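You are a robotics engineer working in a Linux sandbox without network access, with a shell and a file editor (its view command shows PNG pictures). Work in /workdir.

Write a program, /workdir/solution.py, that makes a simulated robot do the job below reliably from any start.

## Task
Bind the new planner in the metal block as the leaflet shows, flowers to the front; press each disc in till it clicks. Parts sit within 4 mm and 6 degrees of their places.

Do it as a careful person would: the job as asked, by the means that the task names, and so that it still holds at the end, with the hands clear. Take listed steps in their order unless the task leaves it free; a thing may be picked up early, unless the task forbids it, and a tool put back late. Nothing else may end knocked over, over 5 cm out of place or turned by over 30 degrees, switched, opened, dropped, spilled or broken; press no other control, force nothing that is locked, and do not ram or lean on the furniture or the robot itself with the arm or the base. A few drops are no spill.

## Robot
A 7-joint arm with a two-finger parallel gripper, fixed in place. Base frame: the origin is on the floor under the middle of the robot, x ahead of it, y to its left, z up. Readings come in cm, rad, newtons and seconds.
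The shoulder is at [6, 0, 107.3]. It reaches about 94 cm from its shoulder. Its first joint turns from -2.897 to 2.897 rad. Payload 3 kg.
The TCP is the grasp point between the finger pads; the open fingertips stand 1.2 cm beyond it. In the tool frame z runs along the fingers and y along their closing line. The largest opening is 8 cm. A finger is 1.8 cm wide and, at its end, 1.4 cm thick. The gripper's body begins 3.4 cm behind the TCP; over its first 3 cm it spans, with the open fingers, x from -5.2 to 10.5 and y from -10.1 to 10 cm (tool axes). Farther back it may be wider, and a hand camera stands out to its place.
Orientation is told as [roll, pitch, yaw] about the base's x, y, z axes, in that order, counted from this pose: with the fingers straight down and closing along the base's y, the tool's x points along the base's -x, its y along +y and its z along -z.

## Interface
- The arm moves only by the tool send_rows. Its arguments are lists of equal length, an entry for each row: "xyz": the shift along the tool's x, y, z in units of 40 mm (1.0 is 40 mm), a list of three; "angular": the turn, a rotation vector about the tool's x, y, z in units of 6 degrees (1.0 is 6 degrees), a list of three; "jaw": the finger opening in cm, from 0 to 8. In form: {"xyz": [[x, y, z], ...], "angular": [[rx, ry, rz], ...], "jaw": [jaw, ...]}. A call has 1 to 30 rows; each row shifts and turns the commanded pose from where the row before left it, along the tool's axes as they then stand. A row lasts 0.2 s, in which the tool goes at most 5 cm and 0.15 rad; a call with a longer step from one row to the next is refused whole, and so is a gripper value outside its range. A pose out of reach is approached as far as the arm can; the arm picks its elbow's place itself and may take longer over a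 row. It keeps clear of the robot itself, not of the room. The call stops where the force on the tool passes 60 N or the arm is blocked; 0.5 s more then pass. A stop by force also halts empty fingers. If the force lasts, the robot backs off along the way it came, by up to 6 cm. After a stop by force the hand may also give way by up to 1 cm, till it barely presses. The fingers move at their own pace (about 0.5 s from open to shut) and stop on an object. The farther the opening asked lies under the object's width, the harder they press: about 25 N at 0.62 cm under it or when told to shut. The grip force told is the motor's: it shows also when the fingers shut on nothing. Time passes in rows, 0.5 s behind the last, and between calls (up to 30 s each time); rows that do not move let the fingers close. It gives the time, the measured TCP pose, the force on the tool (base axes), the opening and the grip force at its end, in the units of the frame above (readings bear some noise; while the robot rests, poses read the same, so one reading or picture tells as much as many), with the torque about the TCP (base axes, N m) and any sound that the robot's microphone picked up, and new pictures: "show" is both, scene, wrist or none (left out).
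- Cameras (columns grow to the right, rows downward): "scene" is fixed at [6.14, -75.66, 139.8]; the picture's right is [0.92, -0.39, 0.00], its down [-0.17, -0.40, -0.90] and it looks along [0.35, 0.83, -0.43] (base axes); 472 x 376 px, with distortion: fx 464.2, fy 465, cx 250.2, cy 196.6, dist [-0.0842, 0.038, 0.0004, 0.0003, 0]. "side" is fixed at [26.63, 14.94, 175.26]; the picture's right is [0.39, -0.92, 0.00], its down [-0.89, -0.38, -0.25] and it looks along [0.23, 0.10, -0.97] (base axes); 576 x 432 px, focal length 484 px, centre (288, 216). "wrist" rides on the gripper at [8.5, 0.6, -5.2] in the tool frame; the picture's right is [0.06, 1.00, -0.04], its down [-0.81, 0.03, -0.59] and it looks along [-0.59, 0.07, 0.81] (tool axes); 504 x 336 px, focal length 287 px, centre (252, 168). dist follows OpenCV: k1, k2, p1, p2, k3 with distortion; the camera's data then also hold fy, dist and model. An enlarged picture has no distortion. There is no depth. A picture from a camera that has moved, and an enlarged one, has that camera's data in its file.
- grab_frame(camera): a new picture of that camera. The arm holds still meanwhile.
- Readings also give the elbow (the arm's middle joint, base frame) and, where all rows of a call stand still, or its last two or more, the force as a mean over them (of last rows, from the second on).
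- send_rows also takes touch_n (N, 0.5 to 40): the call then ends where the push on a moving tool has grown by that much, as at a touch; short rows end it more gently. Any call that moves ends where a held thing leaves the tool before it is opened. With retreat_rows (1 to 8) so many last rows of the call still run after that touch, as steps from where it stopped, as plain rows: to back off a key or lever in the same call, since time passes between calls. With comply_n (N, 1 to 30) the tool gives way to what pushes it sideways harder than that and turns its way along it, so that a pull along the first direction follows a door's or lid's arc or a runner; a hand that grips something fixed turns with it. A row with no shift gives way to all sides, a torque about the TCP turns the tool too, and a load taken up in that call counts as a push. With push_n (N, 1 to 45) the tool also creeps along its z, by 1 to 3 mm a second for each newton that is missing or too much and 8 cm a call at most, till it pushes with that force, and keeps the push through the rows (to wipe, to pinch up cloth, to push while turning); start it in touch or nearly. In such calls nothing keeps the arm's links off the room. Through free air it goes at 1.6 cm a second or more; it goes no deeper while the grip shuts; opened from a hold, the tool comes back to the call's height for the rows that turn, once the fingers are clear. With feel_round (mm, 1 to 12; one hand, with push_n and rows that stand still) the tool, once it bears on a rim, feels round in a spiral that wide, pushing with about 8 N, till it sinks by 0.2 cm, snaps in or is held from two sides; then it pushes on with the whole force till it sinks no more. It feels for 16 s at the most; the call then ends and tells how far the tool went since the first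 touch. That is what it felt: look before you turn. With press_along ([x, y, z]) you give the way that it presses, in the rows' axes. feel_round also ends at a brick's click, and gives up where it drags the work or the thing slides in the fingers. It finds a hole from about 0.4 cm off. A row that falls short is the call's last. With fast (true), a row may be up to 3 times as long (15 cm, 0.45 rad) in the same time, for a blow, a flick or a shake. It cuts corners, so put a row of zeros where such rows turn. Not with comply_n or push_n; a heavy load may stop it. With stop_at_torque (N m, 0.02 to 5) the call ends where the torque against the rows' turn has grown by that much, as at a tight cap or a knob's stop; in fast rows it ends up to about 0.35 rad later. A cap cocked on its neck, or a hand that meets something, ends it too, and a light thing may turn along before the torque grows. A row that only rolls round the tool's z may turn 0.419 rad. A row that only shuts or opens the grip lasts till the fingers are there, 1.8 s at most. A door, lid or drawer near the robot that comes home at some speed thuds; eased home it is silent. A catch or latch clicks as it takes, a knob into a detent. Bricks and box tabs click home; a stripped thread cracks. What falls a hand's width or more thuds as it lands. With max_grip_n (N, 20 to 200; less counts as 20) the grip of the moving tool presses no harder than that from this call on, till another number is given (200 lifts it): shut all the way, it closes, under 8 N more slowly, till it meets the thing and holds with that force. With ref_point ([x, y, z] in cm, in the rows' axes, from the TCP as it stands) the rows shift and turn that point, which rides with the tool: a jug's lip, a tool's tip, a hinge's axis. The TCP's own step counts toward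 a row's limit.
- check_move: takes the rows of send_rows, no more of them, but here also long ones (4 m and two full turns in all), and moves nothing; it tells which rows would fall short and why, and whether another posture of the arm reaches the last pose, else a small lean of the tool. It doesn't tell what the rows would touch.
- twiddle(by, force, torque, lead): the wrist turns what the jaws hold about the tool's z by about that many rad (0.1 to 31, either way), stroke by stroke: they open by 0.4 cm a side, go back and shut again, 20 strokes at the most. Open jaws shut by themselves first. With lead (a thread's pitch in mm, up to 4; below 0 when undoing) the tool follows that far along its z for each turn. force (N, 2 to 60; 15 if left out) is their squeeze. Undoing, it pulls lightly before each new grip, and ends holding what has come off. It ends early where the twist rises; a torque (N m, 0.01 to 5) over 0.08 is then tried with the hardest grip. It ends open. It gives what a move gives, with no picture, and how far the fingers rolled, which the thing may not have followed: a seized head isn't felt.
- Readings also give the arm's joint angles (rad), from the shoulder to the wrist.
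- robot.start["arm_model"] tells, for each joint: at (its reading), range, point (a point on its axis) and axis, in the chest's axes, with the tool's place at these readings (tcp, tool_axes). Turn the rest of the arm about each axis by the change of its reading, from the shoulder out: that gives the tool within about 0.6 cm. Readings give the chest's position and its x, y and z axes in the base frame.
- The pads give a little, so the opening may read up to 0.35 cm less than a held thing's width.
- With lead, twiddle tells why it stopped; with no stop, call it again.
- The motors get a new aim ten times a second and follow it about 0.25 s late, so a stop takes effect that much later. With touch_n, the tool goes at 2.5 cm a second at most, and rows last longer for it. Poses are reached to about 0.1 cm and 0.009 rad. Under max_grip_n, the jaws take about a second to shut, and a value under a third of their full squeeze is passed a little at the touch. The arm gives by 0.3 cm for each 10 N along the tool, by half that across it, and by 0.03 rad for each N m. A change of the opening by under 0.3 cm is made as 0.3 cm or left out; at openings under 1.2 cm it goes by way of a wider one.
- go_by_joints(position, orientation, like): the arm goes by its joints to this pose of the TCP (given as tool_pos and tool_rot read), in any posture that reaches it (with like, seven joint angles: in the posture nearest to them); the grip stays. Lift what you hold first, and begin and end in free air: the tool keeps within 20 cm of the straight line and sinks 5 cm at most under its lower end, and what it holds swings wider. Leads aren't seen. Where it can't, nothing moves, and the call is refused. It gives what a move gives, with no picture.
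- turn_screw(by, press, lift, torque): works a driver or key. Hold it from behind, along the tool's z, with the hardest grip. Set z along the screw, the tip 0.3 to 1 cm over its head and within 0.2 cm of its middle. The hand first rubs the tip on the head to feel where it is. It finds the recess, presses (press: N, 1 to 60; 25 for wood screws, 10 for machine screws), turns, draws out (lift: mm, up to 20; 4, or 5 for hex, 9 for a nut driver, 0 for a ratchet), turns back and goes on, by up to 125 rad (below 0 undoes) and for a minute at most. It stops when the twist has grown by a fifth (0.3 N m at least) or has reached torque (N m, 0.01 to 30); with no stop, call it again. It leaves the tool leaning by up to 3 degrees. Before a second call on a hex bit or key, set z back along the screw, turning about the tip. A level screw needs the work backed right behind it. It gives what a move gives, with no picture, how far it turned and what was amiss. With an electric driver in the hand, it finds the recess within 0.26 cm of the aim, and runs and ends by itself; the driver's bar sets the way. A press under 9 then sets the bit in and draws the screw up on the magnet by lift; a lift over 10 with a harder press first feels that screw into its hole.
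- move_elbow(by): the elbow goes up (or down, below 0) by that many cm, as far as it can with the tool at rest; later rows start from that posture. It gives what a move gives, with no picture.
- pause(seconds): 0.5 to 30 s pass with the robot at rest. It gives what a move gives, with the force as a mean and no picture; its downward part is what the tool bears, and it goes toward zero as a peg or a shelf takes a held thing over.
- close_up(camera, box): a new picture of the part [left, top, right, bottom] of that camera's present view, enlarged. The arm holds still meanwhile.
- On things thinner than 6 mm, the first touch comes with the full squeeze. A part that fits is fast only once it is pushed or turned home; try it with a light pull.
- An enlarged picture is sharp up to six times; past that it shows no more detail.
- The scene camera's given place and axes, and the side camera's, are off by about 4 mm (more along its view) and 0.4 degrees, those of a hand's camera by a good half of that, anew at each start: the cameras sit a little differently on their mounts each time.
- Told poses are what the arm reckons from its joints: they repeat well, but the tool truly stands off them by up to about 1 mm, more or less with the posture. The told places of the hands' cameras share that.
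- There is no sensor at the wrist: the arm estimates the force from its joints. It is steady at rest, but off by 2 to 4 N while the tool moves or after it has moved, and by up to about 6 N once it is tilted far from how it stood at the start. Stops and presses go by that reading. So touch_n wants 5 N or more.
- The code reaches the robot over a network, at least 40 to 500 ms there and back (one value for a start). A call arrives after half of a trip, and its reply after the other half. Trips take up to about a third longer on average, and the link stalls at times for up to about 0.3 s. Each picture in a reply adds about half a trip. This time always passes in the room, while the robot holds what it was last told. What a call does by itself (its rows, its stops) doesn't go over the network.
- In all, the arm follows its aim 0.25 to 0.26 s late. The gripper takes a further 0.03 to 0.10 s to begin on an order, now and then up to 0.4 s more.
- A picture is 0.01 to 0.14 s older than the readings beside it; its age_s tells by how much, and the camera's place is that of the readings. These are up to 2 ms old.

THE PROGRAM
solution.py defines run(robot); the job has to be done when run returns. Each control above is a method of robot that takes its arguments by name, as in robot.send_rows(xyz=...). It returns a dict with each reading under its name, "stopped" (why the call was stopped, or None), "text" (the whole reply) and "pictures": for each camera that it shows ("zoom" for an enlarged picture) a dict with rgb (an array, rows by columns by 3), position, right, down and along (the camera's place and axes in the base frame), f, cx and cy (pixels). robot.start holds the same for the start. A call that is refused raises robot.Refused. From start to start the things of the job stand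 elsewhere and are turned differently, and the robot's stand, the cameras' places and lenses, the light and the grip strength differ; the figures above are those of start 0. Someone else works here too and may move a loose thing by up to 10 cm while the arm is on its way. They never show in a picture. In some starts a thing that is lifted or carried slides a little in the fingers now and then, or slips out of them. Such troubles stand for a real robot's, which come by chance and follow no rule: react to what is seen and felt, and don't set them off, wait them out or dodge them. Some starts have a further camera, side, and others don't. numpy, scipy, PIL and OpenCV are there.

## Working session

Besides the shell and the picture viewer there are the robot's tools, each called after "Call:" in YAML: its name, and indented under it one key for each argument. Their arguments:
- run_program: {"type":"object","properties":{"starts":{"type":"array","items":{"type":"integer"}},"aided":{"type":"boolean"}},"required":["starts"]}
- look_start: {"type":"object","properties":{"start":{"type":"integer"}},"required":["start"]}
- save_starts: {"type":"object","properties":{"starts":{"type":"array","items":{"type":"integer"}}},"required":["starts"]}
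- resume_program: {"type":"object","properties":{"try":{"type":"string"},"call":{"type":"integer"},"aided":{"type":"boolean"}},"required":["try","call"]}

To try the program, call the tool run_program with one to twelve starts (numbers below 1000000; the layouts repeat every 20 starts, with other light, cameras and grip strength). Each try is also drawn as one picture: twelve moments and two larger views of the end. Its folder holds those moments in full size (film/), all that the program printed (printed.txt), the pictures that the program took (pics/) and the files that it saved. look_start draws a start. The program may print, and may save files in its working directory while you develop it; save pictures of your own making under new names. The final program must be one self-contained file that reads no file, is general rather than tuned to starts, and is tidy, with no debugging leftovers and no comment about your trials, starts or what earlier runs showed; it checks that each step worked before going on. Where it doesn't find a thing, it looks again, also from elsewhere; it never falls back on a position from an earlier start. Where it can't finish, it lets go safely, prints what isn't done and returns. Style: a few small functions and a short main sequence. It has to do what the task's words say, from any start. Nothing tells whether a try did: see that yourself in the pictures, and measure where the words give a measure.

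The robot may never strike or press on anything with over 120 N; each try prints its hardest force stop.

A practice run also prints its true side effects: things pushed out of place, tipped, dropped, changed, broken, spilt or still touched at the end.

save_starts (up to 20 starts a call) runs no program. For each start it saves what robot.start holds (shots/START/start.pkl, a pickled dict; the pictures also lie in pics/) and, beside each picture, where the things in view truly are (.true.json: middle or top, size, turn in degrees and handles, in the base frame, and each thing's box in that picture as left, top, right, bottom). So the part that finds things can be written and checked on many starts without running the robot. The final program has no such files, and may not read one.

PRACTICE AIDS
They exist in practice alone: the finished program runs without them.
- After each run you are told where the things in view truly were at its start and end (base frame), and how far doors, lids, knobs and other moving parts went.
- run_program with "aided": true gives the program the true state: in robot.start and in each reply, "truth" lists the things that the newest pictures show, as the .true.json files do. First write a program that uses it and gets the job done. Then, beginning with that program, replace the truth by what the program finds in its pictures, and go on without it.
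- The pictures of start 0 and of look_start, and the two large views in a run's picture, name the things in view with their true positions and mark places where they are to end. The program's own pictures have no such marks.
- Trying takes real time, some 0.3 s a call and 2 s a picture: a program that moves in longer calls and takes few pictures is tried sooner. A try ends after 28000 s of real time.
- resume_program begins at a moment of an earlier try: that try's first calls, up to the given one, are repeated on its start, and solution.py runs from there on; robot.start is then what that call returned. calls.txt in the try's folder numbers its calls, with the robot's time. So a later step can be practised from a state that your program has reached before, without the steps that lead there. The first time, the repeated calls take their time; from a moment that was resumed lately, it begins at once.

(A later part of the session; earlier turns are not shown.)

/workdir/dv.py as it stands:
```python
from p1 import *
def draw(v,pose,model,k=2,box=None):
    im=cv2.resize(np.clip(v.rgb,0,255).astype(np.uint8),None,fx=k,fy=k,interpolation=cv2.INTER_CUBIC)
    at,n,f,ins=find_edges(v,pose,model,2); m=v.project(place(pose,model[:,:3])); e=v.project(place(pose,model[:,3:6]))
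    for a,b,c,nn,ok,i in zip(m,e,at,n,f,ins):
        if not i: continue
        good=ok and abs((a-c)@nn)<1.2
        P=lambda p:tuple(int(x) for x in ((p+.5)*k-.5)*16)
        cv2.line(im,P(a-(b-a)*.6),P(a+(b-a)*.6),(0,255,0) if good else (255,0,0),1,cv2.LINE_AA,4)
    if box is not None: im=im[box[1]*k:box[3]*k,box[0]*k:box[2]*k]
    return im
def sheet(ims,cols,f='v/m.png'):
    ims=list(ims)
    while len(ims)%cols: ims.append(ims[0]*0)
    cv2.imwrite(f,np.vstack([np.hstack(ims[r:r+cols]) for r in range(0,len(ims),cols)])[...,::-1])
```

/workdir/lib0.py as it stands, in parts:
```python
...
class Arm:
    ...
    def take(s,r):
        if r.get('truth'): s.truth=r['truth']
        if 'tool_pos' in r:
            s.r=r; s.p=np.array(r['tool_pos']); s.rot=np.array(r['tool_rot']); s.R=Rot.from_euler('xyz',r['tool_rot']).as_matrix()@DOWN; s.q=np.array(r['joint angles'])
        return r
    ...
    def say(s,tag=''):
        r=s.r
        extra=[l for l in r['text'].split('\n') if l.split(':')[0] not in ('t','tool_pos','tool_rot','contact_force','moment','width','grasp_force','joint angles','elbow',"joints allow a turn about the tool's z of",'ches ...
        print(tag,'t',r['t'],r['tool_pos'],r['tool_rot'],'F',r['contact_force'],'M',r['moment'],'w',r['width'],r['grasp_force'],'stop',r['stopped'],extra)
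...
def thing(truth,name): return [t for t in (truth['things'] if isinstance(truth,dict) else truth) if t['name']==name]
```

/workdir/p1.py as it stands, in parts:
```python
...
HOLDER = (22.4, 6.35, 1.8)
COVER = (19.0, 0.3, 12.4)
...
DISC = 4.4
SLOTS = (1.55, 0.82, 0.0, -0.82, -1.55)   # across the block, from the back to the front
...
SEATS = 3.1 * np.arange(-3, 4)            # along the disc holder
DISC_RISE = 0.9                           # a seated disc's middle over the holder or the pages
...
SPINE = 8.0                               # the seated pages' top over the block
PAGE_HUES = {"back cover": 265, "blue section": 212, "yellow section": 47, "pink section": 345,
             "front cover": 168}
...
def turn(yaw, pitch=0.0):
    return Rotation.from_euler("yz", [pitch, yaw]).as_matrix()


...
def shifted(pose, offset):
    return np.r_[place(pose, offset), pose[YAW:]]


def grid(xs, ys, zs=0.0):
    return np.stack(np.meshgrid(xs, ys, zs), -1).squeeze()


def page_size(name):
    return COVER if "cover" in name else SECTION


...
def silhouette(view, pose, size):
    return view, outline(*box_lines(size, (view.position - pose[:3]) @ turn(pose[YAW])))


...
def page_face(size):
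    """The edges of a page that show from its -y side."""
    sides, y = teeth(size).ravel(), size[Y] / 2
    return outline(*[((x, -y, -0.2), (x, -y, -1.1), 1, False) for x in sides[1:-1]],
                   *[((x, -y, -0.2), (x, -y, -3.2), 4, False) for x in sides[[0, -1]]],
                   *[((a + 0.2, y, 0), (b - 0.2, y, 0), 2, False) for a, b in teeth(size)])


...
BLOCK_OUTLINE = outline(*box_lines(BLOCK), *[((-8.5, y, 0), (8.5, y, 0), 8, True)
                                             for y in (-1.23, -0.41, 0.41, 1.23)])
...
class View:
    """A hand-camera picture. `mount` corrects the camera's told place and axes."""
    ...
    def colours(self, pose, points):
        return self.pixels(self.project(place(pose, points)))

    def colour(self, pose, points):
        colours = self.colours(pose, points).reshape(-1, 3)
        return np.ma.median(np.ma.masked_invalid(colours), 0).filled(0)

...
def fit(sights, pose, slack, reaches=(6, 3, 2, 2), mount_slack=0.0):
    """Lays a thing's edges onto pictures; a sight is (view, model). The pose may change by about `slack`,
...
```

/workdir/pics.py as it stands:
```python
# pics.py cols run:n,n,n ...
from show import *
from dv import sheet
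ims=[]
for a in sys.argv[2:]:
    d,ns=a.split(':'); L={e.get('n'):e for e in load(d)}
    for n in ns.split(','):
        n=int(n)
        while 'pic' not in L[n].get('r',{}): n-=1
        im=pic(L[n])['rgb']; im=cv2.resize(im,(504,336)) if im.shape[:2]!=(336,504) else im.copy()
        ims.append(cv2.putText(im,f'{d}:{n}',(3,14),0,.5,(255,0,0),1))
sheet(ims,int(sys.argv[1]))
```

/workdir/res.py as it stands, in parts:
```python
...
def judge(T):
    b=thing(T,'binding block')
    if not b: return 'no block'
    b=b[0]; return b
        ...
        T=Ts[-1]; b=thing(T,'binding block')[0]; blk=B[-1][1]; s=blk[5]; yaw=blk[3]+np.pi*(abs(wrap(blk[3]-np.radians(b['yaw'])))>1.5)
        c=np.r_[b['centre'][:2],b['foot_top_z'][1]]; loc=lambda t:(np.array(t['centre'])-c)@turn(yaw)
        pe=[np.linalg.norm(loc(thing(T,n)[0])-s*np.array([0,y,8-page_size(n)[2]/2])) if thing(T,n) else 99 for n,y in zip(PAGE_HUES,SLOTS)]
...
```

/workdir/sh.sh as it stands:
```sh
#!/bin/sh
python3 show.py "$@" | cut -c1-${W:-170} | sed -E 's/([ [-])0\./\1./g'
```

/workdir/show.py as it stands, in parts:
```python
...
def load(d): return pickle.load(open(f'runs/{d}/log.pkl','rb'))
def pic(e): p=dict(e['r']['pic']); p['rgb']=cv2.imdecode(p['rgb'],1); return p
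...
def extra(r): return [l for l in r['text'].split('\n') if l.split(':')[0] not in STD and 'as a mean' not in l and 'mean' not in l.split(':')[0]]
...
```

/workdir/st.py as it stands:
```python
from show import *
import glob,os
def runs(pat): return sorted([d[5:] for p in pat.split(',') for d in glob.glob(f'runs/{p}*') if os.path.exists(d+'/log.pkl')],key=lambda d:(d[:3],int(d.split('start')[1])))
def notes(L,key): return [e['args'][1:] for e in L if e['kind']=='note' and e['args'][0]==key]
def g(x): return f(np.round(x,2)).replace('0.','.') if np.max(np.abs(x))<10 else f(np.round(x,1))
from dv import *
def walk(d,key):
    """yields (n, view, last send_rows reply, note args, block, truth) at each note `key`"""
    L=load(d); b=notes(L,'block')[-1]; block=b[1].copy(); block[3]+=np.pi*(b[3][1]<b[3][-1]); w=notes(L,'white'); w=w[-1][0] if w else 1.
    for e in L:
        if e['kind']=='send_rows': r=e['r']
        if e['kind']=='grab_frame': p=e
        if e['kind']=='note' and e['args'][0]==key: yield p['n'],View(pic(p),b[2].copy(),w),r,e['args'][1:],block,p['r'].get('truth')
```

```bash
cd /workdir && W=250 ./sh.sh 014_start113 49 66 full; W=130 ./sh.sh 014_start114 44 62 full;  W=130 ./sh.sh 014_start119 48 65 full; python3 - <<'E'
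from st import *
from lib0 import thing
from scipy.spatial.transform import Rotation as Rot
for d in ['014_start113','014_start114','014_start119','014_start101']:
    L=load(d); blk=notes(L,'block')[-1][1]; print(d,g(blk))
    for e in L:
        if e['kind']=='send_rows': r=e['r']
        if e['kind']=='grab_frame' and 38<e['n']<68:
            T=e['r']['truth']; t=thing(T,'back cover'); b=thing(T,'binding block')
            if t: t=t[0]; print('  ',e['n'],'inhand',g(np.subtract(t['centre'],r['tool_pos'])@Rot.from_euler('xyz',r['tool_rot']).as_matrix()),t['tilt'],t['yaw'],t['foot_top_z'],'blk',g((np.array(t['centre'])-blk[:3])@turn(blk[3])), b and (g((np.array(b[0]['centre'])-blk[:3])@turn(blk[3])),b[0]['foot_top_z']))
E
python3 pics.py 3 014_start113:53,62,66 014_start114:48,57,62 014_start119:52,61,65
```

```text
49   > 74.2 [62.2, 47.85, 85.61] [-.003, .0, 1.66] F [-.9, -2.1, -.5] w 2.42 []
49 settled [.037 -.049 -.02] -.
50   > 75.5 [62.2, 47.85, 85.61] [-.003, .0, 1.66] F [-.7, -2.0, -.7] w .62 []
51   > 77.3 [62.22, 47.84, 85.63] [-.005, .0, 1.66] F [1.4, -2.8, -1.3] w .28 []
52   > 78.3 [62.26, 47.87, 85.61] [.0, .0, 1.66] F [-.2, -2.5, -1.0] w .28 []
53    grab_frame
54   > 80.1 [62.18, 47.92, 89.19] [.002, .0, 1.662] F [-1.8, -2.1, -.9] w .28 []
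55   > 81.6 [62.16, 47.92, 103.2] [.002, .0, 1.662] F [-1.0, -.7, -1.3] w .28 []
56   > 83.9 [74.39, 16.49, 103.24] [.0, .002, 1.836] F [-1.6, -2.5, .1] w .28 []
57    grab_frame
57 check block 1. [.05 .023 .] -.001
58   > 85.3 [76.21, 22.18, 103.18] [-.002, .003, 1.843] F [.4, -3.0, -1.7] w .28 []
59   > 86.5 [76.31, 22.18, 92.73] [-.003, .002, 1.843] F [-.5, -1.8, -.5] w .28 []
60   > 88.2 [71.99, 21.0, 91.79] [.005, -.001, 1.834] F [.3, -1.3, -1.0] w .28 []
61   > 89.2 [72.03, 21.01, 91.75] [.005, .0, 1.843] F [-.6, -2.7, .5] w .28 []
61 settled [-.021 -.031 .071] -.004
62    grab_frame
63   > 91.9 [72.06, 21.04, 90.05] [.0, -.003, 1.838] F [-1.4, .1, 2.9] w .28 []
64   > 92.8 [72.07, 20.92, 90.07] [.0, -.003, 1.838] F [-1.7, 1.2, 3.9] w .28 []
64 settled [.044 .037 -.049] .001
65   > 96.0 [72.03, 20.99, 87.81] [.0, .0, 1.838] F [-1.2, -3.5, -.5] w .28 ["stopped in row 12: the force on the tool changed by as much as was asked; the commanded pose now lies on the row's line, as far along as the tool got"]
66    grab_frame
44   > 78.2 [13.17, 67.17, 86.07] [-.002, .0, 2.052] F [-.3, -.1, .6] w 2.4 []
44 settled [.036 .026 .01] .001
45   > 79.6 [13.17, 67.16, 86.07] [-.002, .0, 2.052] F [-.5, .0, .6] w .6 []
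46   > 81.4 [13.15, 67.25, 86.11] [-.003, .005, 2.053] F [.4, .0, 1.0] w .28 []
47   > 82.6 [13.15, 67.25, 86.11] [-.005, .004, 2.047] F [-1.0, .0, .0] w .28 []
48    grab_frame
49   > 84.5 [13.11, 67.17, 89.73] [.007, .004, 2.049] F [-1.2, -.2, .0] w .28 []
50   > 85.9 [13.17, 67.13, 102.83] [.002, -.002, 2.058] F [-2.5, .0, -1.1] w .28 []
51   > 88.8 [29.4, 44.28, 102.67] [.0, .0, .747] F [-2.8, -1.4, .0] w .28 []
52    grab_frame
52 check block .923 [.02 .017 .] .001
53   > 91.1 [30.31, 50.84, 102.94] [.004, -.004, .742] F [-.9, .6, -1.4] w .28 []
54   > 92.5 [30.2, 50.9, 93.33] [.003, .0, .75] F [-1.3, -.4, .7] w .28 []
55   > 94.2 [33.35, 47.47, 92.57] [-.009, .004, .749] F [-.4, .1, -1.1] w .28 []
56   > 95.2 [33.36, 47.58, 92.55] [-.009, .004, .749] F [-.3, .1, -.7] w .28 []
56 settled [.016 -.007 .001] -.002
57    grab_frame
58   > 98.3 [33.43, 47.52, 90.77] [.004, .002, .74] F [-.3, 1.0, -.5] w .28 []
59   > 99.3 [33.54, 47.5, 90.77] [.003, .002, .749] F [-.9, 1.5, -.5] w .28 []
60   > 100.2 [33.42, 47.42, 90.77] [.003, .0, .749] F [-1.0, 1.6, -.7] w .28 []
60 settled [.035 .012 -.018] -.002
61   > 102.0 [33.37, 47.43, 90.26] [.003, .002, .749] F [-.6, 1.7, .8] w .28 ["stopped in row 5: the force on the tool chang
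62    grab_frame
48   > 90.6 [6.36, 67.07, 85.61] [-.003, -.002, 2.188] F [1.2, .9, 1.0] w 2.4 []
48 settled [.01 .036 -.011] -.002
49   > 92.1 [6.36, 67.07, 85.62] [-.003, -.002, 2.188] F [1.0, .8, 1.1] w .6 []
50   > 94.1 [6.4, 67.07, 85.62] [-.006, .0, 2.183] F [.2, 3.0, 1.8] w .3 []
51   > 95.5 [6.4, 67.08, 85.62] [-.008, .0, 2.181] F [.3, 1.0, 1.7] w .27 []
52    grab_frame
53   > 97.8 [6.35, 67.03, 89.16] [.007, .0, 2.196] F [1.6, 1.7, .7] w .27 []
54   > 99.3 [6.33, 67.0, 102.33] [-.003, .005, 2.195] F [1.5, .4, -1.8] w .27 []
55   > 101.8 [25.21, 44.89, 102.18] [.0, -.005, 2.006] F [.0, .7, .1] w .27 []
56    grab_frame
56 check block 1. [-.046 .015 .] -.002
57   > 104.5 [27.01, 51.07, 102.44] [.004, -.002, 1.998] F [-.2, .6, .1] w .27 []
58   > 106.2 [27.12, 51.14, 92.75] [-.005, .004, 2.007] F [1.9, -.2, -.5] w .27 []
59   > 108.1 [22.7, 49.27, 92.07] [.004, .002, 2.007] F [2.0, 1.6, -1.2] w .27 []
60   > 109.2 [22.82, 49.2, 92.05] [.005, .002, 1.998] F [-.2, 1.1, -.3] w .27 []
60 settled [.049 -.015 -.025] .006
61    grab_frame
62   > 112.8 [22.89, 49.29, 90.38] [-.003, -.012, 2.007] F [.4, -1.6, 4.3] w .27 []
63   > 114.0 [22.75, 49.07, 90.25] [-.005, -.012, 2.003] F [.5, 1.2, 4.1] w .27 []
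63 settled [-.025 -.017 -.027] .001
64   > 116.3 [22.78, 49.07, 89.4] [-.002, -.009, 2.009] F [.1, .6, -.4] w .27 ["stopped in row 7: the force on the tool chan
65    grab_frame
014_start113 [73.4 21.4 78.8 1.8 0. 0.9]
   41 inhand [-0.2 0. -12.7] 1 -85.0 [74.9, 86.4] blk [28.6 3.5 1.8] ('[.01 -.01 -2.2]', [74.3, 79.0])
   53 inhand [.13 -.05 -5.01] 1 -85.0 [74.9, 86.4] blk [28.6 3.6 1.8] ('[.01 -.01 -2.2]', [74.3, 79.0])
   57 inhand [.02 -.01 -4.94] 0 -75.0 [92.5, 104.1] blk [-5. 0.3 19.5] ('[.01 -.01 -2.2]', [74.3, 79.0])
   62 inhand [.09 -.02 -4.95] 0 -74.0 [81.0, 92.5] blk [.09 1.42 8.] ('[.01 -.01 -2.2]', [74.3, 79.0])
   66 inhand [.11 -. -5.01] 0 -75.0 [77.0, 88.6] blk [.09 1.42 4.] ('[.01 -.01 -2.2]', [74.3, 79.0])
014_start114 [32.4 48.6 78.8 0.7 0. 1.]
   42 inhand [-0. 0.2 -13.1] 1 -62.0 [74.4, 86.6] blk [-1.4 26.7 1.7] ('[-.06 .05 -2.56]', [73.8, 78.7])
   48 inhand [.04 -.04 -5.61] 1 -62.0 [74.4, 86.7] blk [-1.4 26.7 1.7] ('[-.06 .05 -2.56]', [73.8, 78.7])
   52 inhand [-.05 -.06 -5.67] 1 -137.0 [90.9, 103.2] blk [-5.2 -1.2 18.2] ('[-.06 .05 -2.56]', [73.8, 78.7])
   57 inhand [-. -.03 -5.65] 1 -137.0 [80.8, 93.1] blk [. -1.51 8.14] ('[-.06 .05 -2.56]', [73.8, 78.7])
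   62 inhand [.01 -.06 -5.56] 0 -137.0 [78.5, 90.8] blk [-.07 -1.58 5.94] ('[-.06 .05 -2.56]', [73.8, 78.7])
   65 inhand [.12 -.01 -5.62] 34 -47.0 [91.4, 112.0] blk [-0. 6.1 22.9] ('[-.06 .05 -2.56]', [73.8, 78.7])
014_start119 [24.1 49.9 78.3 2. 0. 1.]
   39 inhand [5.9 2.4 -17.3] 1 -55.0 [73.9, 86.1] blk [25.6 9.3 1.7] ('[-.02 -.06 -2.46]', [73.3, 78.2])
   43 inhand [2.5 0. -13.2] 1 -55.0 [73.9, 86.1] blk [25.6 9.3 1.7] ('[-.02 -.06 -2.46]', [73.3, 78.2])
   52 inhand [2.48 -.1 -5.62] 1 -55.0 [73.9, 86.1] blk [25.5 9.2 1.7] ('[-.02 -.06 -2.46]', [73.3, 78.2])
   56 inhand [2.22 .07 -5.79] 3 -65.0 [89.9, 102.9] blk [-2.7 1.2 18.1] ('[-.02 -.06 -2.46]', [73.3, 78.2])
   61 inhand [2.3 -.06 -5.85] 3 -66.0 [79.6, 92.8] blk [2.22 1.44 7.94] ('[-.02 -.06 -2.46]', [73.3, 78.2])
   65 inhand [3.06 -.03 -5.43] 6 -65.0 [76.8, 91.1] blk [2.93 1.55 5.74] ('[-.02 -.06 -2.46]', [73.3, 78.2])
014_start101 [55.2 35.3 78.1 2. 0. 1.]
   42 inhand [-0.2 -0. -13.] 1 -59.0 [73.9, 85.7] blk [26.6 11.5 1.7] ('[-.12 .07 -2.42]', [73.3, 78.1])
   49 inhand [-.05 . -5.42] 1 -59.0 [73.9, 85.7] blk [26.6 11.5 1.7] ('[-.12 .07 -2.42]', [73.3, 78.1])
   53 inhand [-.09 -.03 -5.38] 0 -67.0 [90.9, 102.8] blk [-5.1 2.1 18.8] ('[-.12 .07 -2.42]', [73.3, 78.1])
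   57 inhand [-.07 -.03 -5.48] 0 -67.0 [80.2, 92.1] blk [-.06 1.46 7.98] ('[-.12 .07 -2.42]', [73.3, 78.1])
   67 inhand [5.2 0.1 -18.1] 1 -67.0 [73.9, 85.7] blk [-.11 1.59 1.68] ('[-.03 .03 -2.42]', [73.3, 78.1])
```

View /workdir/v/m.png

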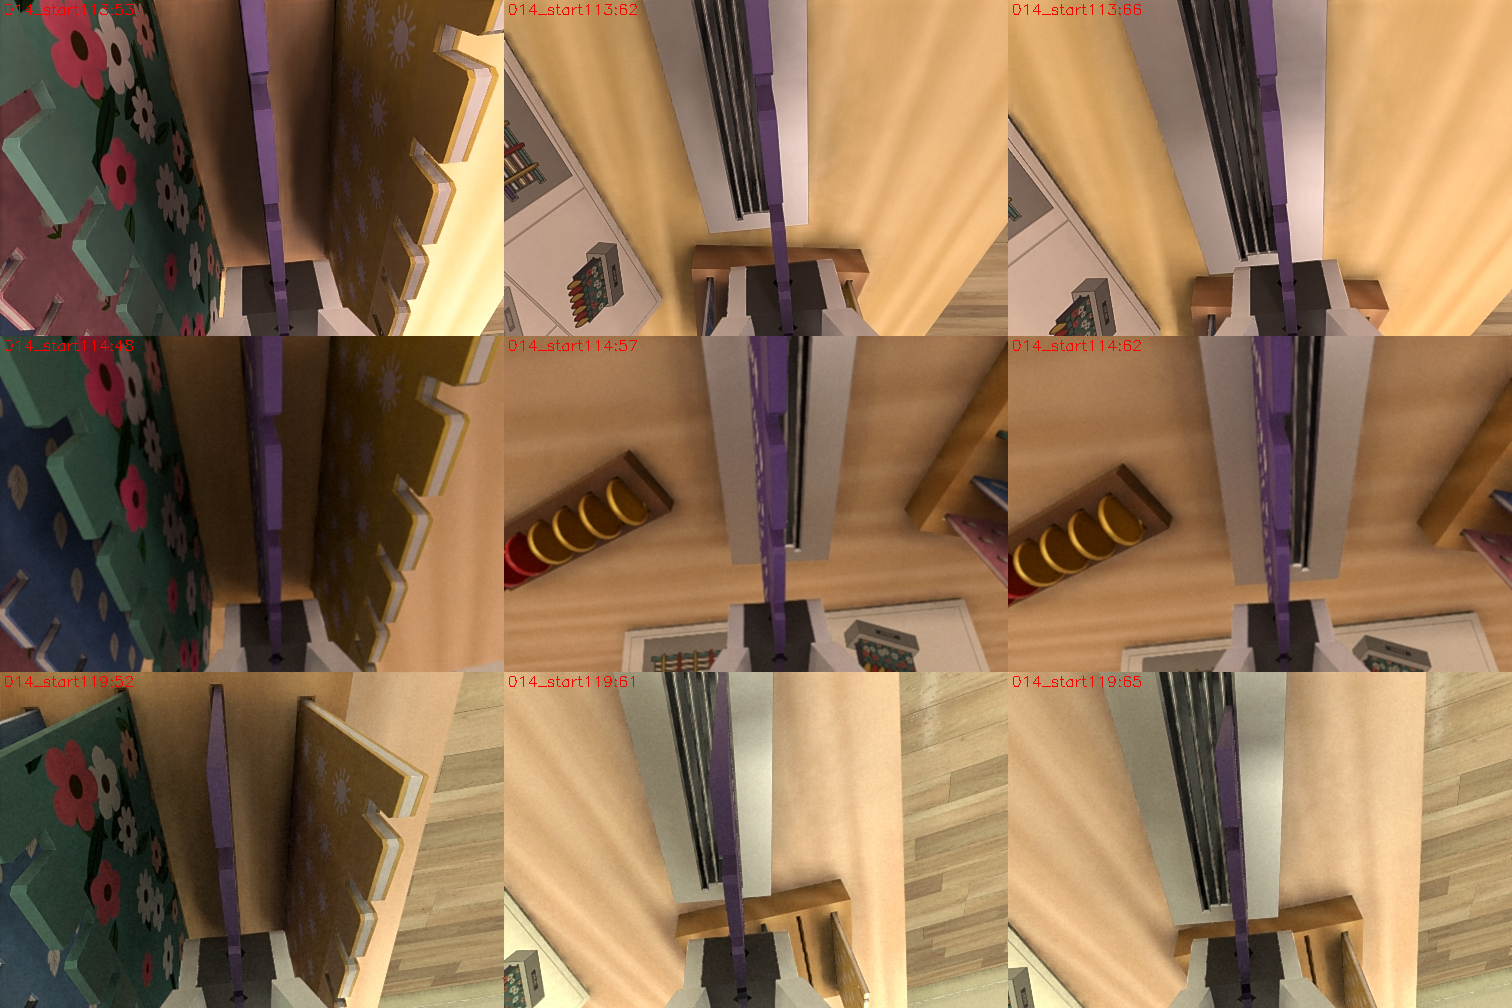

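```bash
cd /workdir && for r in 106 111; do ./sh.sh 014_start$r | grep -E "seated|^[0-9]+ block"; done; ./sh.sh 014_start107 220 320 | grep -vE "settled|stopped"; ./sh.sh 014_start117 295 325 | grep -vE "settled|stopped"; cat > t9.py <<'E'
from st import *
ims=[]
for d,k in (('014_start106',0),('014_start111',4)):
    n,v,r,args,b,T=list(walk(d,'seated'))[k]; home=shifted(b,[0,SLOTS[k],SPINE])
    ims.append(draw(v,home,page_face(COVER),1))
n,v,r,args,b,T=list(walk('014_start119','edge'))[0]
L=load('014_start119'); P=[e for e in L if e['kind']=='grab_frame']; v1=View(pic([p for p in P if p['n']<n][-1]),v.mount); ims.append(draw(v1,args[2],page_face(COVER),1))
for n,v,r,args,b,T in list(walk('014_start107','check block'))[-2:]: ims.append(draw(v,b,BLOCK_OUTLINE,1))
n,v,r,args,b,T=list(walk('014_start117','holder'))[-1]; ims.append(draw(v,args[1],silhouette(v,args[1],HOLDER)[1],1))
W=[w for w in walk('014_start107','holder') if w[3][0]<.6]
for n,v,r,args,b,T in W[:1]:
    P=[e for e in load('014_start107') if e['kind']=='grab_frame']; v1=View(pic([p for p in P if p['n']<n][-1]),v.mount)
    for u in (v1,v): ims.append(draw(u,args[1],silhouette(u,args[1],HOLDER)[1],1))
sheet(ims,3)
E
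python3 t9.py
```

```text
31 block .925 [64.94 3.213 78.141 1.278 . .974] [-.109 .449 -.562 .005 .001 -.001] {-1:0.53 1:0.985}
69 seated back cover .921 [-.258 .035 -.324 . . .] back cover
32 block .863 [51.227 44.649 79.304 2.406 . 1.013] [.066 .123 .246 -.001 -. -.001] {-1:1.007 1:0.347}
65 seated back cover .895 [.025 .03 .074 . . .] back cover
100 seated blue section .816 [.059 -.035 -.016 . . .] blue section
135 seated yellow section 1. [.016 .024 .079 . . .] yellow section
173 seated pink section .974 [-.036 .024 .073 . . .] pink section
213 seated front cover .868 [.171 .045 .374 . . .] front cover
225 seated front cover .947 [-.033 -.004 .062 . . .] front cover
225 flowers .404
225 DISC gold -7.62
226 guess disc holder 0 .747 [109.378 -12.277 74.99 .367 . 1.]
233 holder .333 [108.819 -14.262 74.391 .394 . .939]
242 guess disc holder 52 .702 [39.598 39.608 74.99 1.78 . 1.]
247 holder .979 [40.192 39.492 74.915 4.909 . .939]
247 seats [-9.3 3.1 6.2 9.3]
249 pre disc .971
260 check block 1. [.012 .092 .] -.001
265 press True [.049 .056 .009] [.6 -.7 1.6]
269 DISC gold -2.54
275 holder .979 [40.177 39.488 74.914 4.909 . .939]
275 seats [3.1 6.2 9.3]
277 pre disc .946
287 check block 1. [.02 .099 .] -.001
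291 press True [.012 .054 .019] [-1.9 -1.6 1.2]
295 DISC gold 2.54
301 holder .979 [40.203 39.49 74.938 4.909 . .939]
301 seats [6.2 9.3]
303 pre disc 1.
313   > 547.7 [32.56, 37.46, 102.14] [-.004, .0, .445] F [.2, -.8, .1] w .31 ["out of reach, approached as far as the arm can: row 3 (row 3: the arm would meet the
314 check block .35 [.114 -. .] -.001
315   > 549.4 [32.56, 37.46, 102.14] [-.004, .0, .445] F [.2, -.9, .0] w .31 ["out of reach, approached as far as the arm can: row 1 (row 1: the arm would meet the
318 check block .35 [.104 -.023 .] -.001
307 check block 1. [-.004 -.054 .] -.003
312 press True [-.025 .116 .123] [-.7 .7 2.8]
316 DISC gold 7.62
322 holder .938 [39.047 42.004 76.797 5.68 . 1.014]
322 seats []
```

View /workdir/v/m.png

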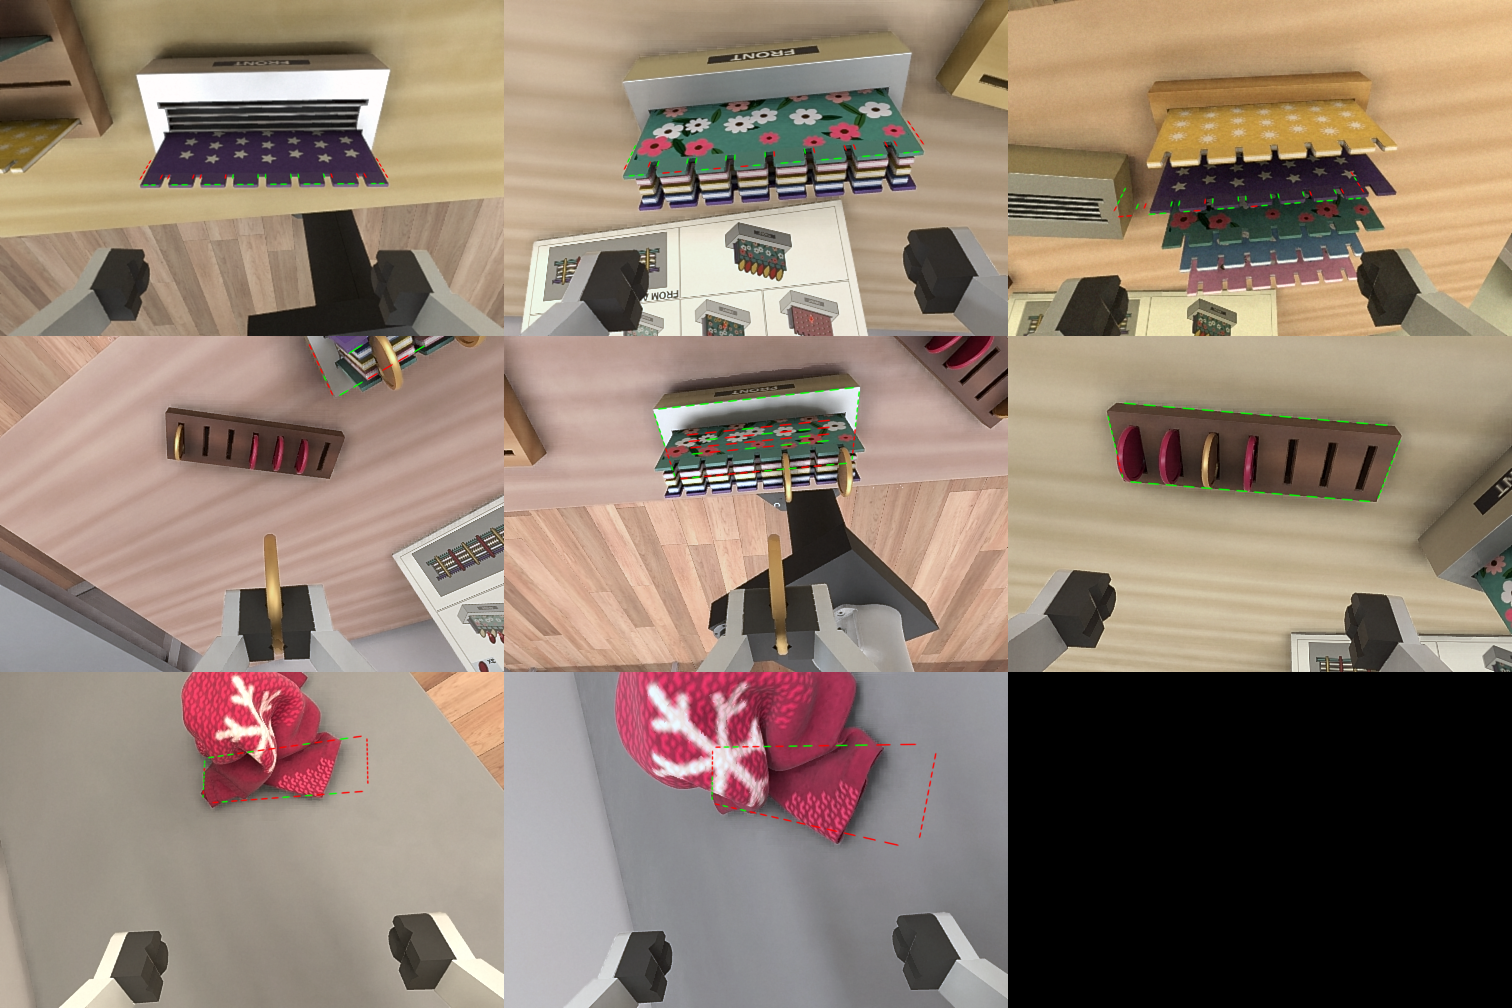

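```bash
cd /workdir && python3 - <<'E'
from st import *
from lib0 import thing
L=load('014_start107')
for e in L:
    if e['kind']=='send_rows' and (e['n'] in (20,100,200,224,227,229,231,232,234,236,240,243,246,259,270,286,296,312,313,315,317) ): print(e['n'],e['r']['joint angles'],e['r']['elbow'],g(np.array(e['r']['tool_pos'])),extra(e['r']) if e['n'] in(313,) else '')
n,v,r,args,b,T=list(walk('014_start117','holder'))[-1]; h=args[1]
arc = np.radians(np.arange(-90, 11, 10))
for seat in SEATS: print(seat,v.colour(h, [seat, 0, DISC_RISE] + 0.49 * DISC * np.c_[0 * arc, np.sin(arc), np.cos(arc)]).round(),v.colour(h, grid(seat, np.arange(-1.5, 1.6, 0.3))).round(),v.colour(h, grid(SEATS, -2.7)).round())
for d in runs('012,014'):
    L=load(d); b=notes(L,'block')[-1]; T=[t for e in L if e.get('r',{}).get('truth') for t in e['r']['truth']]; t=thing(T,'binding block')[0]; lf=thing(T,'leaflet')[0]
    J=np.array([e['r']['joint angles'] for e in L if e['kind']=='send_rows'])
    print(d,'scale',round(b[1][5],3),round(t['size'][0]/22,3),'err',g((b[1][:3]-np.r_[t['centre'][:2],t['foot_top_z'][1]])@turn(b[1][3])),g(b[2][:3]),'j3',g(J[:,2].min()),g(J[:,2].max()))
E
```

```text
100 [1.834, 0.663, -0.119, 1.154, 0.072, 1.333, 0.86] [0.19, 25.28, 127.19] [-7.7 72.5 105.2] 
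200 [1.649, 0.998, 0.075, 1.03, -0.068, 1.121, -0.684] [3.0, 30.91, 117.53] [-3.5 77.2 87.3] 
224 [1.372, 0.147, -0.134, 2.152, 0.028, 0.845, -2.824] [9.59, 12.22, 137.4] [24.1 52.7 97.4] 
227 [0.133, 1.148, -0.454, 0.627, 0.49, 0.85, -2.101] [38.1, 0.61, 113.52] [95.8 -2.8 102.6] 
231 [0.007, 1.189, -0.436, 0.634, 0.527, 0.649, -2.26] [38.1, -3.2, 112.09] [96.7 -14.2 102.3] 
232 [-0.026, 1.445, -0.276, 0.628, 0.679, 0.183, -2.473] [38.29, -3.1, 103.4] [96.5 -14.6 86.7] 
234 [0.014, 1.164, -0.433, 0.682, 0.52, 0.632, -2.265] [38.0, -3.0, 112.91] [96.4 -14.5 102.1] 
243 [1.171, 0.658, -0.696, 1.358, 0.569, 1.862, 0.243] [20.29, 20.41, 128.4] [48.7 41.7 102.6] 
246 [1.639, 0.087, -0.719, 2.428, 0.091, 0.649, 0.635] [10.8, 9.3, 138.19] [35.8 38.7 91.9] 
259 [1.913, -0.257, -0.559, 2.447, -0.169, 0.915, 0.564] [10.5, 0.29, 139.59] [16.2 44.3 102.2] 
270 [1.888, -0.208, -0.731, 2.379, -0.176, 0.927, 0.367] [11.4, 1.2, 139.5] [25.8 43.2 102.2] 
286 [2.208, -0.318, -0.845, 2.435, -0.29, 0.942, 0.656] [13.71, -0.11, 139.01] [16.4 44.4 102.2] 
296 [2.248, -0.213, -0.988, 2.334, -0.222, 0.934, 0.496] [12.79, 2.61, 139.1] [22. 46.2 102.2] 
312 [2.56, 0.445, -1.859, 2.318, 0.503, 1.019, 0.192] [0.8, 12.9, 136.79] [41.2 33.8 102.2] 
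313 [2.854, 0.543, -1.965, 2.4, 0.578, 1.051, 0.072] [-4.9, 11.2, 135.99] [32.6 37.5 102.1] ["out of reach, approached as far as the arm can: row 3 (row 3: the arm would meet the robot's body; short by 2.2 cm and 0.052 rad)"]
315 [2.854, 0.543, -1.965, 2.4, 0.578, 1.051, 0.072] [-4.9, 11.2, 135.99] [32.6 37.5 102.1] 
317 [2.508, 0.108, -1.297, 2.164, 0.129, 0.951, -2.913] [6.2, 9.69, 138.51] [24. 50.9 102.2] 
-9.3 [109.  82.  69.] [24. 14.  9.] [98. 73. 62.]
-6.2 [110.  81.  65.] [25. 16. 12.] [98. 73. 62.]
-3.1 [67. 44. 32.] [13.  6.  4.] [98. 73. 62.]
0.0 [108.  31.  48.] [72. 19. 32.] [98. 73. 62.]
3.1 [100.  70.  41.] [50. 33. 22.] [98. 73. 62.]
6.2 [98. 30. 46.] [46. 10. 18.] [98. 73. 62.]
9.3 [108.  28.  49.] [40.  6. 13.] [98. 73. 62.]
012_start1 scale 0.954 0.959 err [. -.03 .03] [-.08 .18 -.05] j3 -.5 .5
012_start6 scale 0.979 0.973 err [.16 . .04] [-.07 .15 .01] j3 -.26 .83
012_start7 scale 0.94 0.936 err [.03 .03 .06] [-.39 .2 -.28] j3 -.24 .73
012_start10 scale 1.042 1.045 err [.08 .03 .11] [.2 .03 -.54] j3 -.13 1.18
012_start11 scale 1.015 1.018 err [-.04 .08 -.25] [.11 -.01 .51] j3 -.33 .66
012_start12 scale 0.961 0.959 err [-.05 -.02 .01] [.03 .08 .] j3 -.68 .88
012_start13 scale 0.929 0.927 err [-.15 .05 -.25] [.01 -.18 .47] j3 -.05 1.17
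012_start16 scale 0.959 0.964 err [-.12 .05 -.09] [.06 .21 .39] j3 -.58 1.72
014_start101 scale 0.957 0.959 err [.12 -.07 .02] [-.15 .17 -.21] j3 -.45 .71
014_start106 scale 0.974 0.973 err [-.01 .06 .04] [-.11 .45 -.56] j3 -.62 .44
014_start107 scale 0.939 0.936 err [-.06 .03 .09] [-.13 .21 .24] j3 -1.96 .65
014_start111 scale 1.013 1.018 err [.01 -.05 -.1] [.07 .12 .25] j3 -.54 .78
014_start113 scale 0.927 0.927 err [-.01 .01 -.2] [-.11 .06 .4] j3 -.38 .45
014_start114 scale 0.989 0.986 err [.06 -.05 .06] [-.15 .25 -.18] j3 -.33 .66
014_start115 scale 0.988 0.986 err [.07 .01 -.05] [-.14 .09 .06] j3 -.49 .85
014_start117 scale 1.014 1.014 err [-.02 .05 .16] [.26 .27 .29] j3 -.31 1.06
014_start118 scale 1.051 1.05 err [.08 -.1 .06] [.01 .32 .5] j3 -.38 .79
014_start119 scale 0.988 0.986 err [.02 .06 .06] [-.04 .25 .35] j3 -.73 .18
```

```bash
cd /workdir && cat > t8.py <<'E'
from st import *
from lib0 import thing
R=[]
for d in runs(sys.argv[1]):
    L=load(d); P=[e for e in L if e['kind']=='grab_frame']; w=notes(L,'white'); w=w[-1][0] if w else 1.; o=d
    for n,v2,r,args,b,T in walk(d,'holder'):
        if args[0]<.6: continue
        v1=View(pic([p for p in P if p['n']<n][-1]),v2.mount,w)
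        sh,h=fit([silhouette(v,args[1],HOLDER) for v in (v1,v2)],args[1],[1,1,.3,.05,0,0]); 
        D=[(np.array(t['centre'])-h[:3])@turn(h[3]) for t in thing(T,'binding disc')]; D=[x for x in D if abs(x[1])<1 and abs(x[2]-.9)<1]
        for x in SEATS:
            occ=any(abs(q[0]-x*h[5])<1 for q in D); row=[]
            for v in (v1,v2):
                a=np.radians(np.arange(-50,51,10))-.7*(v is v2)
                row.append([v.colours(h,np.c_[a*0+x,2.15*np.sin(a),.9+2.15*np.cos(a)]),v.colours(h,grid(x,np.arange(-1.5,1.6,.3))),v.colour(h,grid(SEATS,-2.7))*np.ones((11,1))])
            R.append((occ,np.array(row)))
pickle.dump(R,open('v/discs.pkl','wb'))
E
python3 t8.py 009,010,012,014; cat > t9.py <<'E'
from st import *
R=pickle.load(open('v/discs.pkl','rb')); occ=np.array([r[0] for r in R]); A=np.array([r[1] for r in R]) # n,view,part,11,3
wood=A[:,:,2,0]; P=np.percentile
def rep(nm,s): print(nm,np.sort(s[occ])[:3].round(2),np.sort(s[~occ])[-3:].round(2),'ratio',round(s[occ].min()/s[~occ].max(),2))
for q in (50,80):
    footR=P(A[:,:,1,:,0],q,axis=2)/wood[...,0]; footC=P(np.ptp(A[:,:,1],axis=3),q,axis=2); rimC=P(np.ptp(A[:,:,0],axis=3),q,axis=2); wc=np.ptp(wood,axis=2)
    for nm,s in (('footR',footR),('footC/wR',footC/wood[...,0]),('footC/wC',footC/wc),('rimC/wC',rimC/wc),('sum/wC',(rimC+footC)/wc)):
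        rep(f'{q} {nm} front',s[:,1]); rep(f'{q} {nm} both',s.mean(1))
E
python3 t9.py
```

```text
50 footR front [0.38 0.41 0.41] [0.3  0.3  0.31] ratio 1.23
50 footR both [0.42 0.44 0.44] [0.36 0.36 0.36] ratio 1.15
50 footC/wR front [0.29 0.29 0.29] [0.23 0.23 0.23] ratio 1.24
50 footC/wR both [0.28 0.29 0.29] [0.2  0.21 0.21] ratio 1.36
50 footC/wC front [0.69 0.71 0.73] [0.51 0.53 0.57] ratio 1.21
50 footC/wC both [0.75 0.85 0.89] [0.47 0.48 0.53] ratio 1.42
50 rimC/wC front [1.64 1.73 1.79] [1.31 1.36 1.36] ratio 1.21
50 rimC/wC both [1.91 1.97 2.02] [1.33 1.33 1.35] ratio 1.42
50 sum/wC front [2.46 2.69 2.84] [1.82 1.84 1.93] ratio 1.28
50 sum/wC both [2.88 2.96 3.02] [1.77 1.81 1.85] ratio 1.55
80 footR front [0.39 0.43 0.44] [0.34 0.34 0.34] ratio 1.14
80 footR both [0.43 0.45 0.46] [0.38 0.39 0.4 ] ratio 1.09
80 footC/wR front [0.3  0.32 0.32] [0.25 0.25 0.26] ratio 1.16
80 footC/wR both [0.31 0.31 0.31] [0.22 0.22 0.23] ratio 1.31
80 footC/wC front [0.71 0.76 0.78] [0.58 0.6  0.6 ] ratio 1.19
80 footC/wC both [0.76 0.87 0.94] [0.52 0.53 0.56] ratio 1.36
80 rimC/wC front [1.72 1.87 2.07] [1.47 1.5  1.51] ratio 1.14
80 rimC/wC both [1.97 2.09 2.23] [1.45 1.46 1.48] ratio 1.33
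80 sum/wC front [2.65 2.85 3.04] [2.04 2.1  2.11] ratio 1.26
80 sum/wC both [3.01 3.17 3.18] [1.95 1.95 2.04] ratio 1.48
```

```bash
cd /workdir && cat > t9.py <<'E'
from st import *
from lib0 import thing
R=[]
for d in runs('010,012,014'):
    L=load(d); blk=notes(L,'block')[-1]; b=blk[1].copy(); b[3]+=np.pi*(blk[3][1]<blk[3][-1]); cur=None; S=[]
    for e in L:
        if e['kind']=='note' and e['args'][0] in('PAGE','DISC'): cur=e['args'][1]
        if e['kind']=='grab_frame': T=e['r']['truth']
        if e['kind']=='send_rows':
            if cur and ' ' in cur and e['kw'].get('touch_n')==7:
                r=e['r']; A=turn(r['tool_rot'][2]); t=thing(T,cur); tb=thing(T,'binding block')
                if t and tb and r['tool_pos'][2]-b[2]<page_size(cur)[2]*b[5]-.6:
                    off=(np.array(t[0]['centre'])-tb[0]['centre'])@turn(b[3])-[0,SLOTS[list(PAGE_HUES).index(cur)]*b[5],0]
                    row=np.r_[off[:2],np.subtract(r['contact_force'],p['contact_force'])@A,np.subtract(r['moment'],p['moment'])@A]
                    if r['stopped']: print(d,cur,g(row),'F0',p['contact_force'])
                    elif abs(off[:2]).max()<.4: R.append(row)
            p=e['r']
R=np.array(R); print(len(R),'sd',g(R.std(0)),'max',g(abs(R).max(0)))
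E
python3 t9.py
```

```text
012_start1 blue section [-.02 .2 .71 .68 1.4 .09 .08 .03] F0 [2.5, -0.4, -1.5]
014_start113 back cover [.08 -.01 -4.67 .76 -4.4 -.1 -.09 -.07] F0 [-1.7, 1.2, 3.9]
014_start114 back cover [-.06 .02 .36 -.2 1.5 .04 -.01 -.05] F0 [-1.0, 1.6, -0.7]
014_start119 back cover [2.24 -.03 -.37 .62 -4.5 .11 .37 -.03] F0 [0.5, 1.2, 4.1]
53 sd [.08 .06 1.05 1.14 1.16 .18 .15 .12] max [.29 .16 3.45 2.6 2.6 .45 .68 .32]
```

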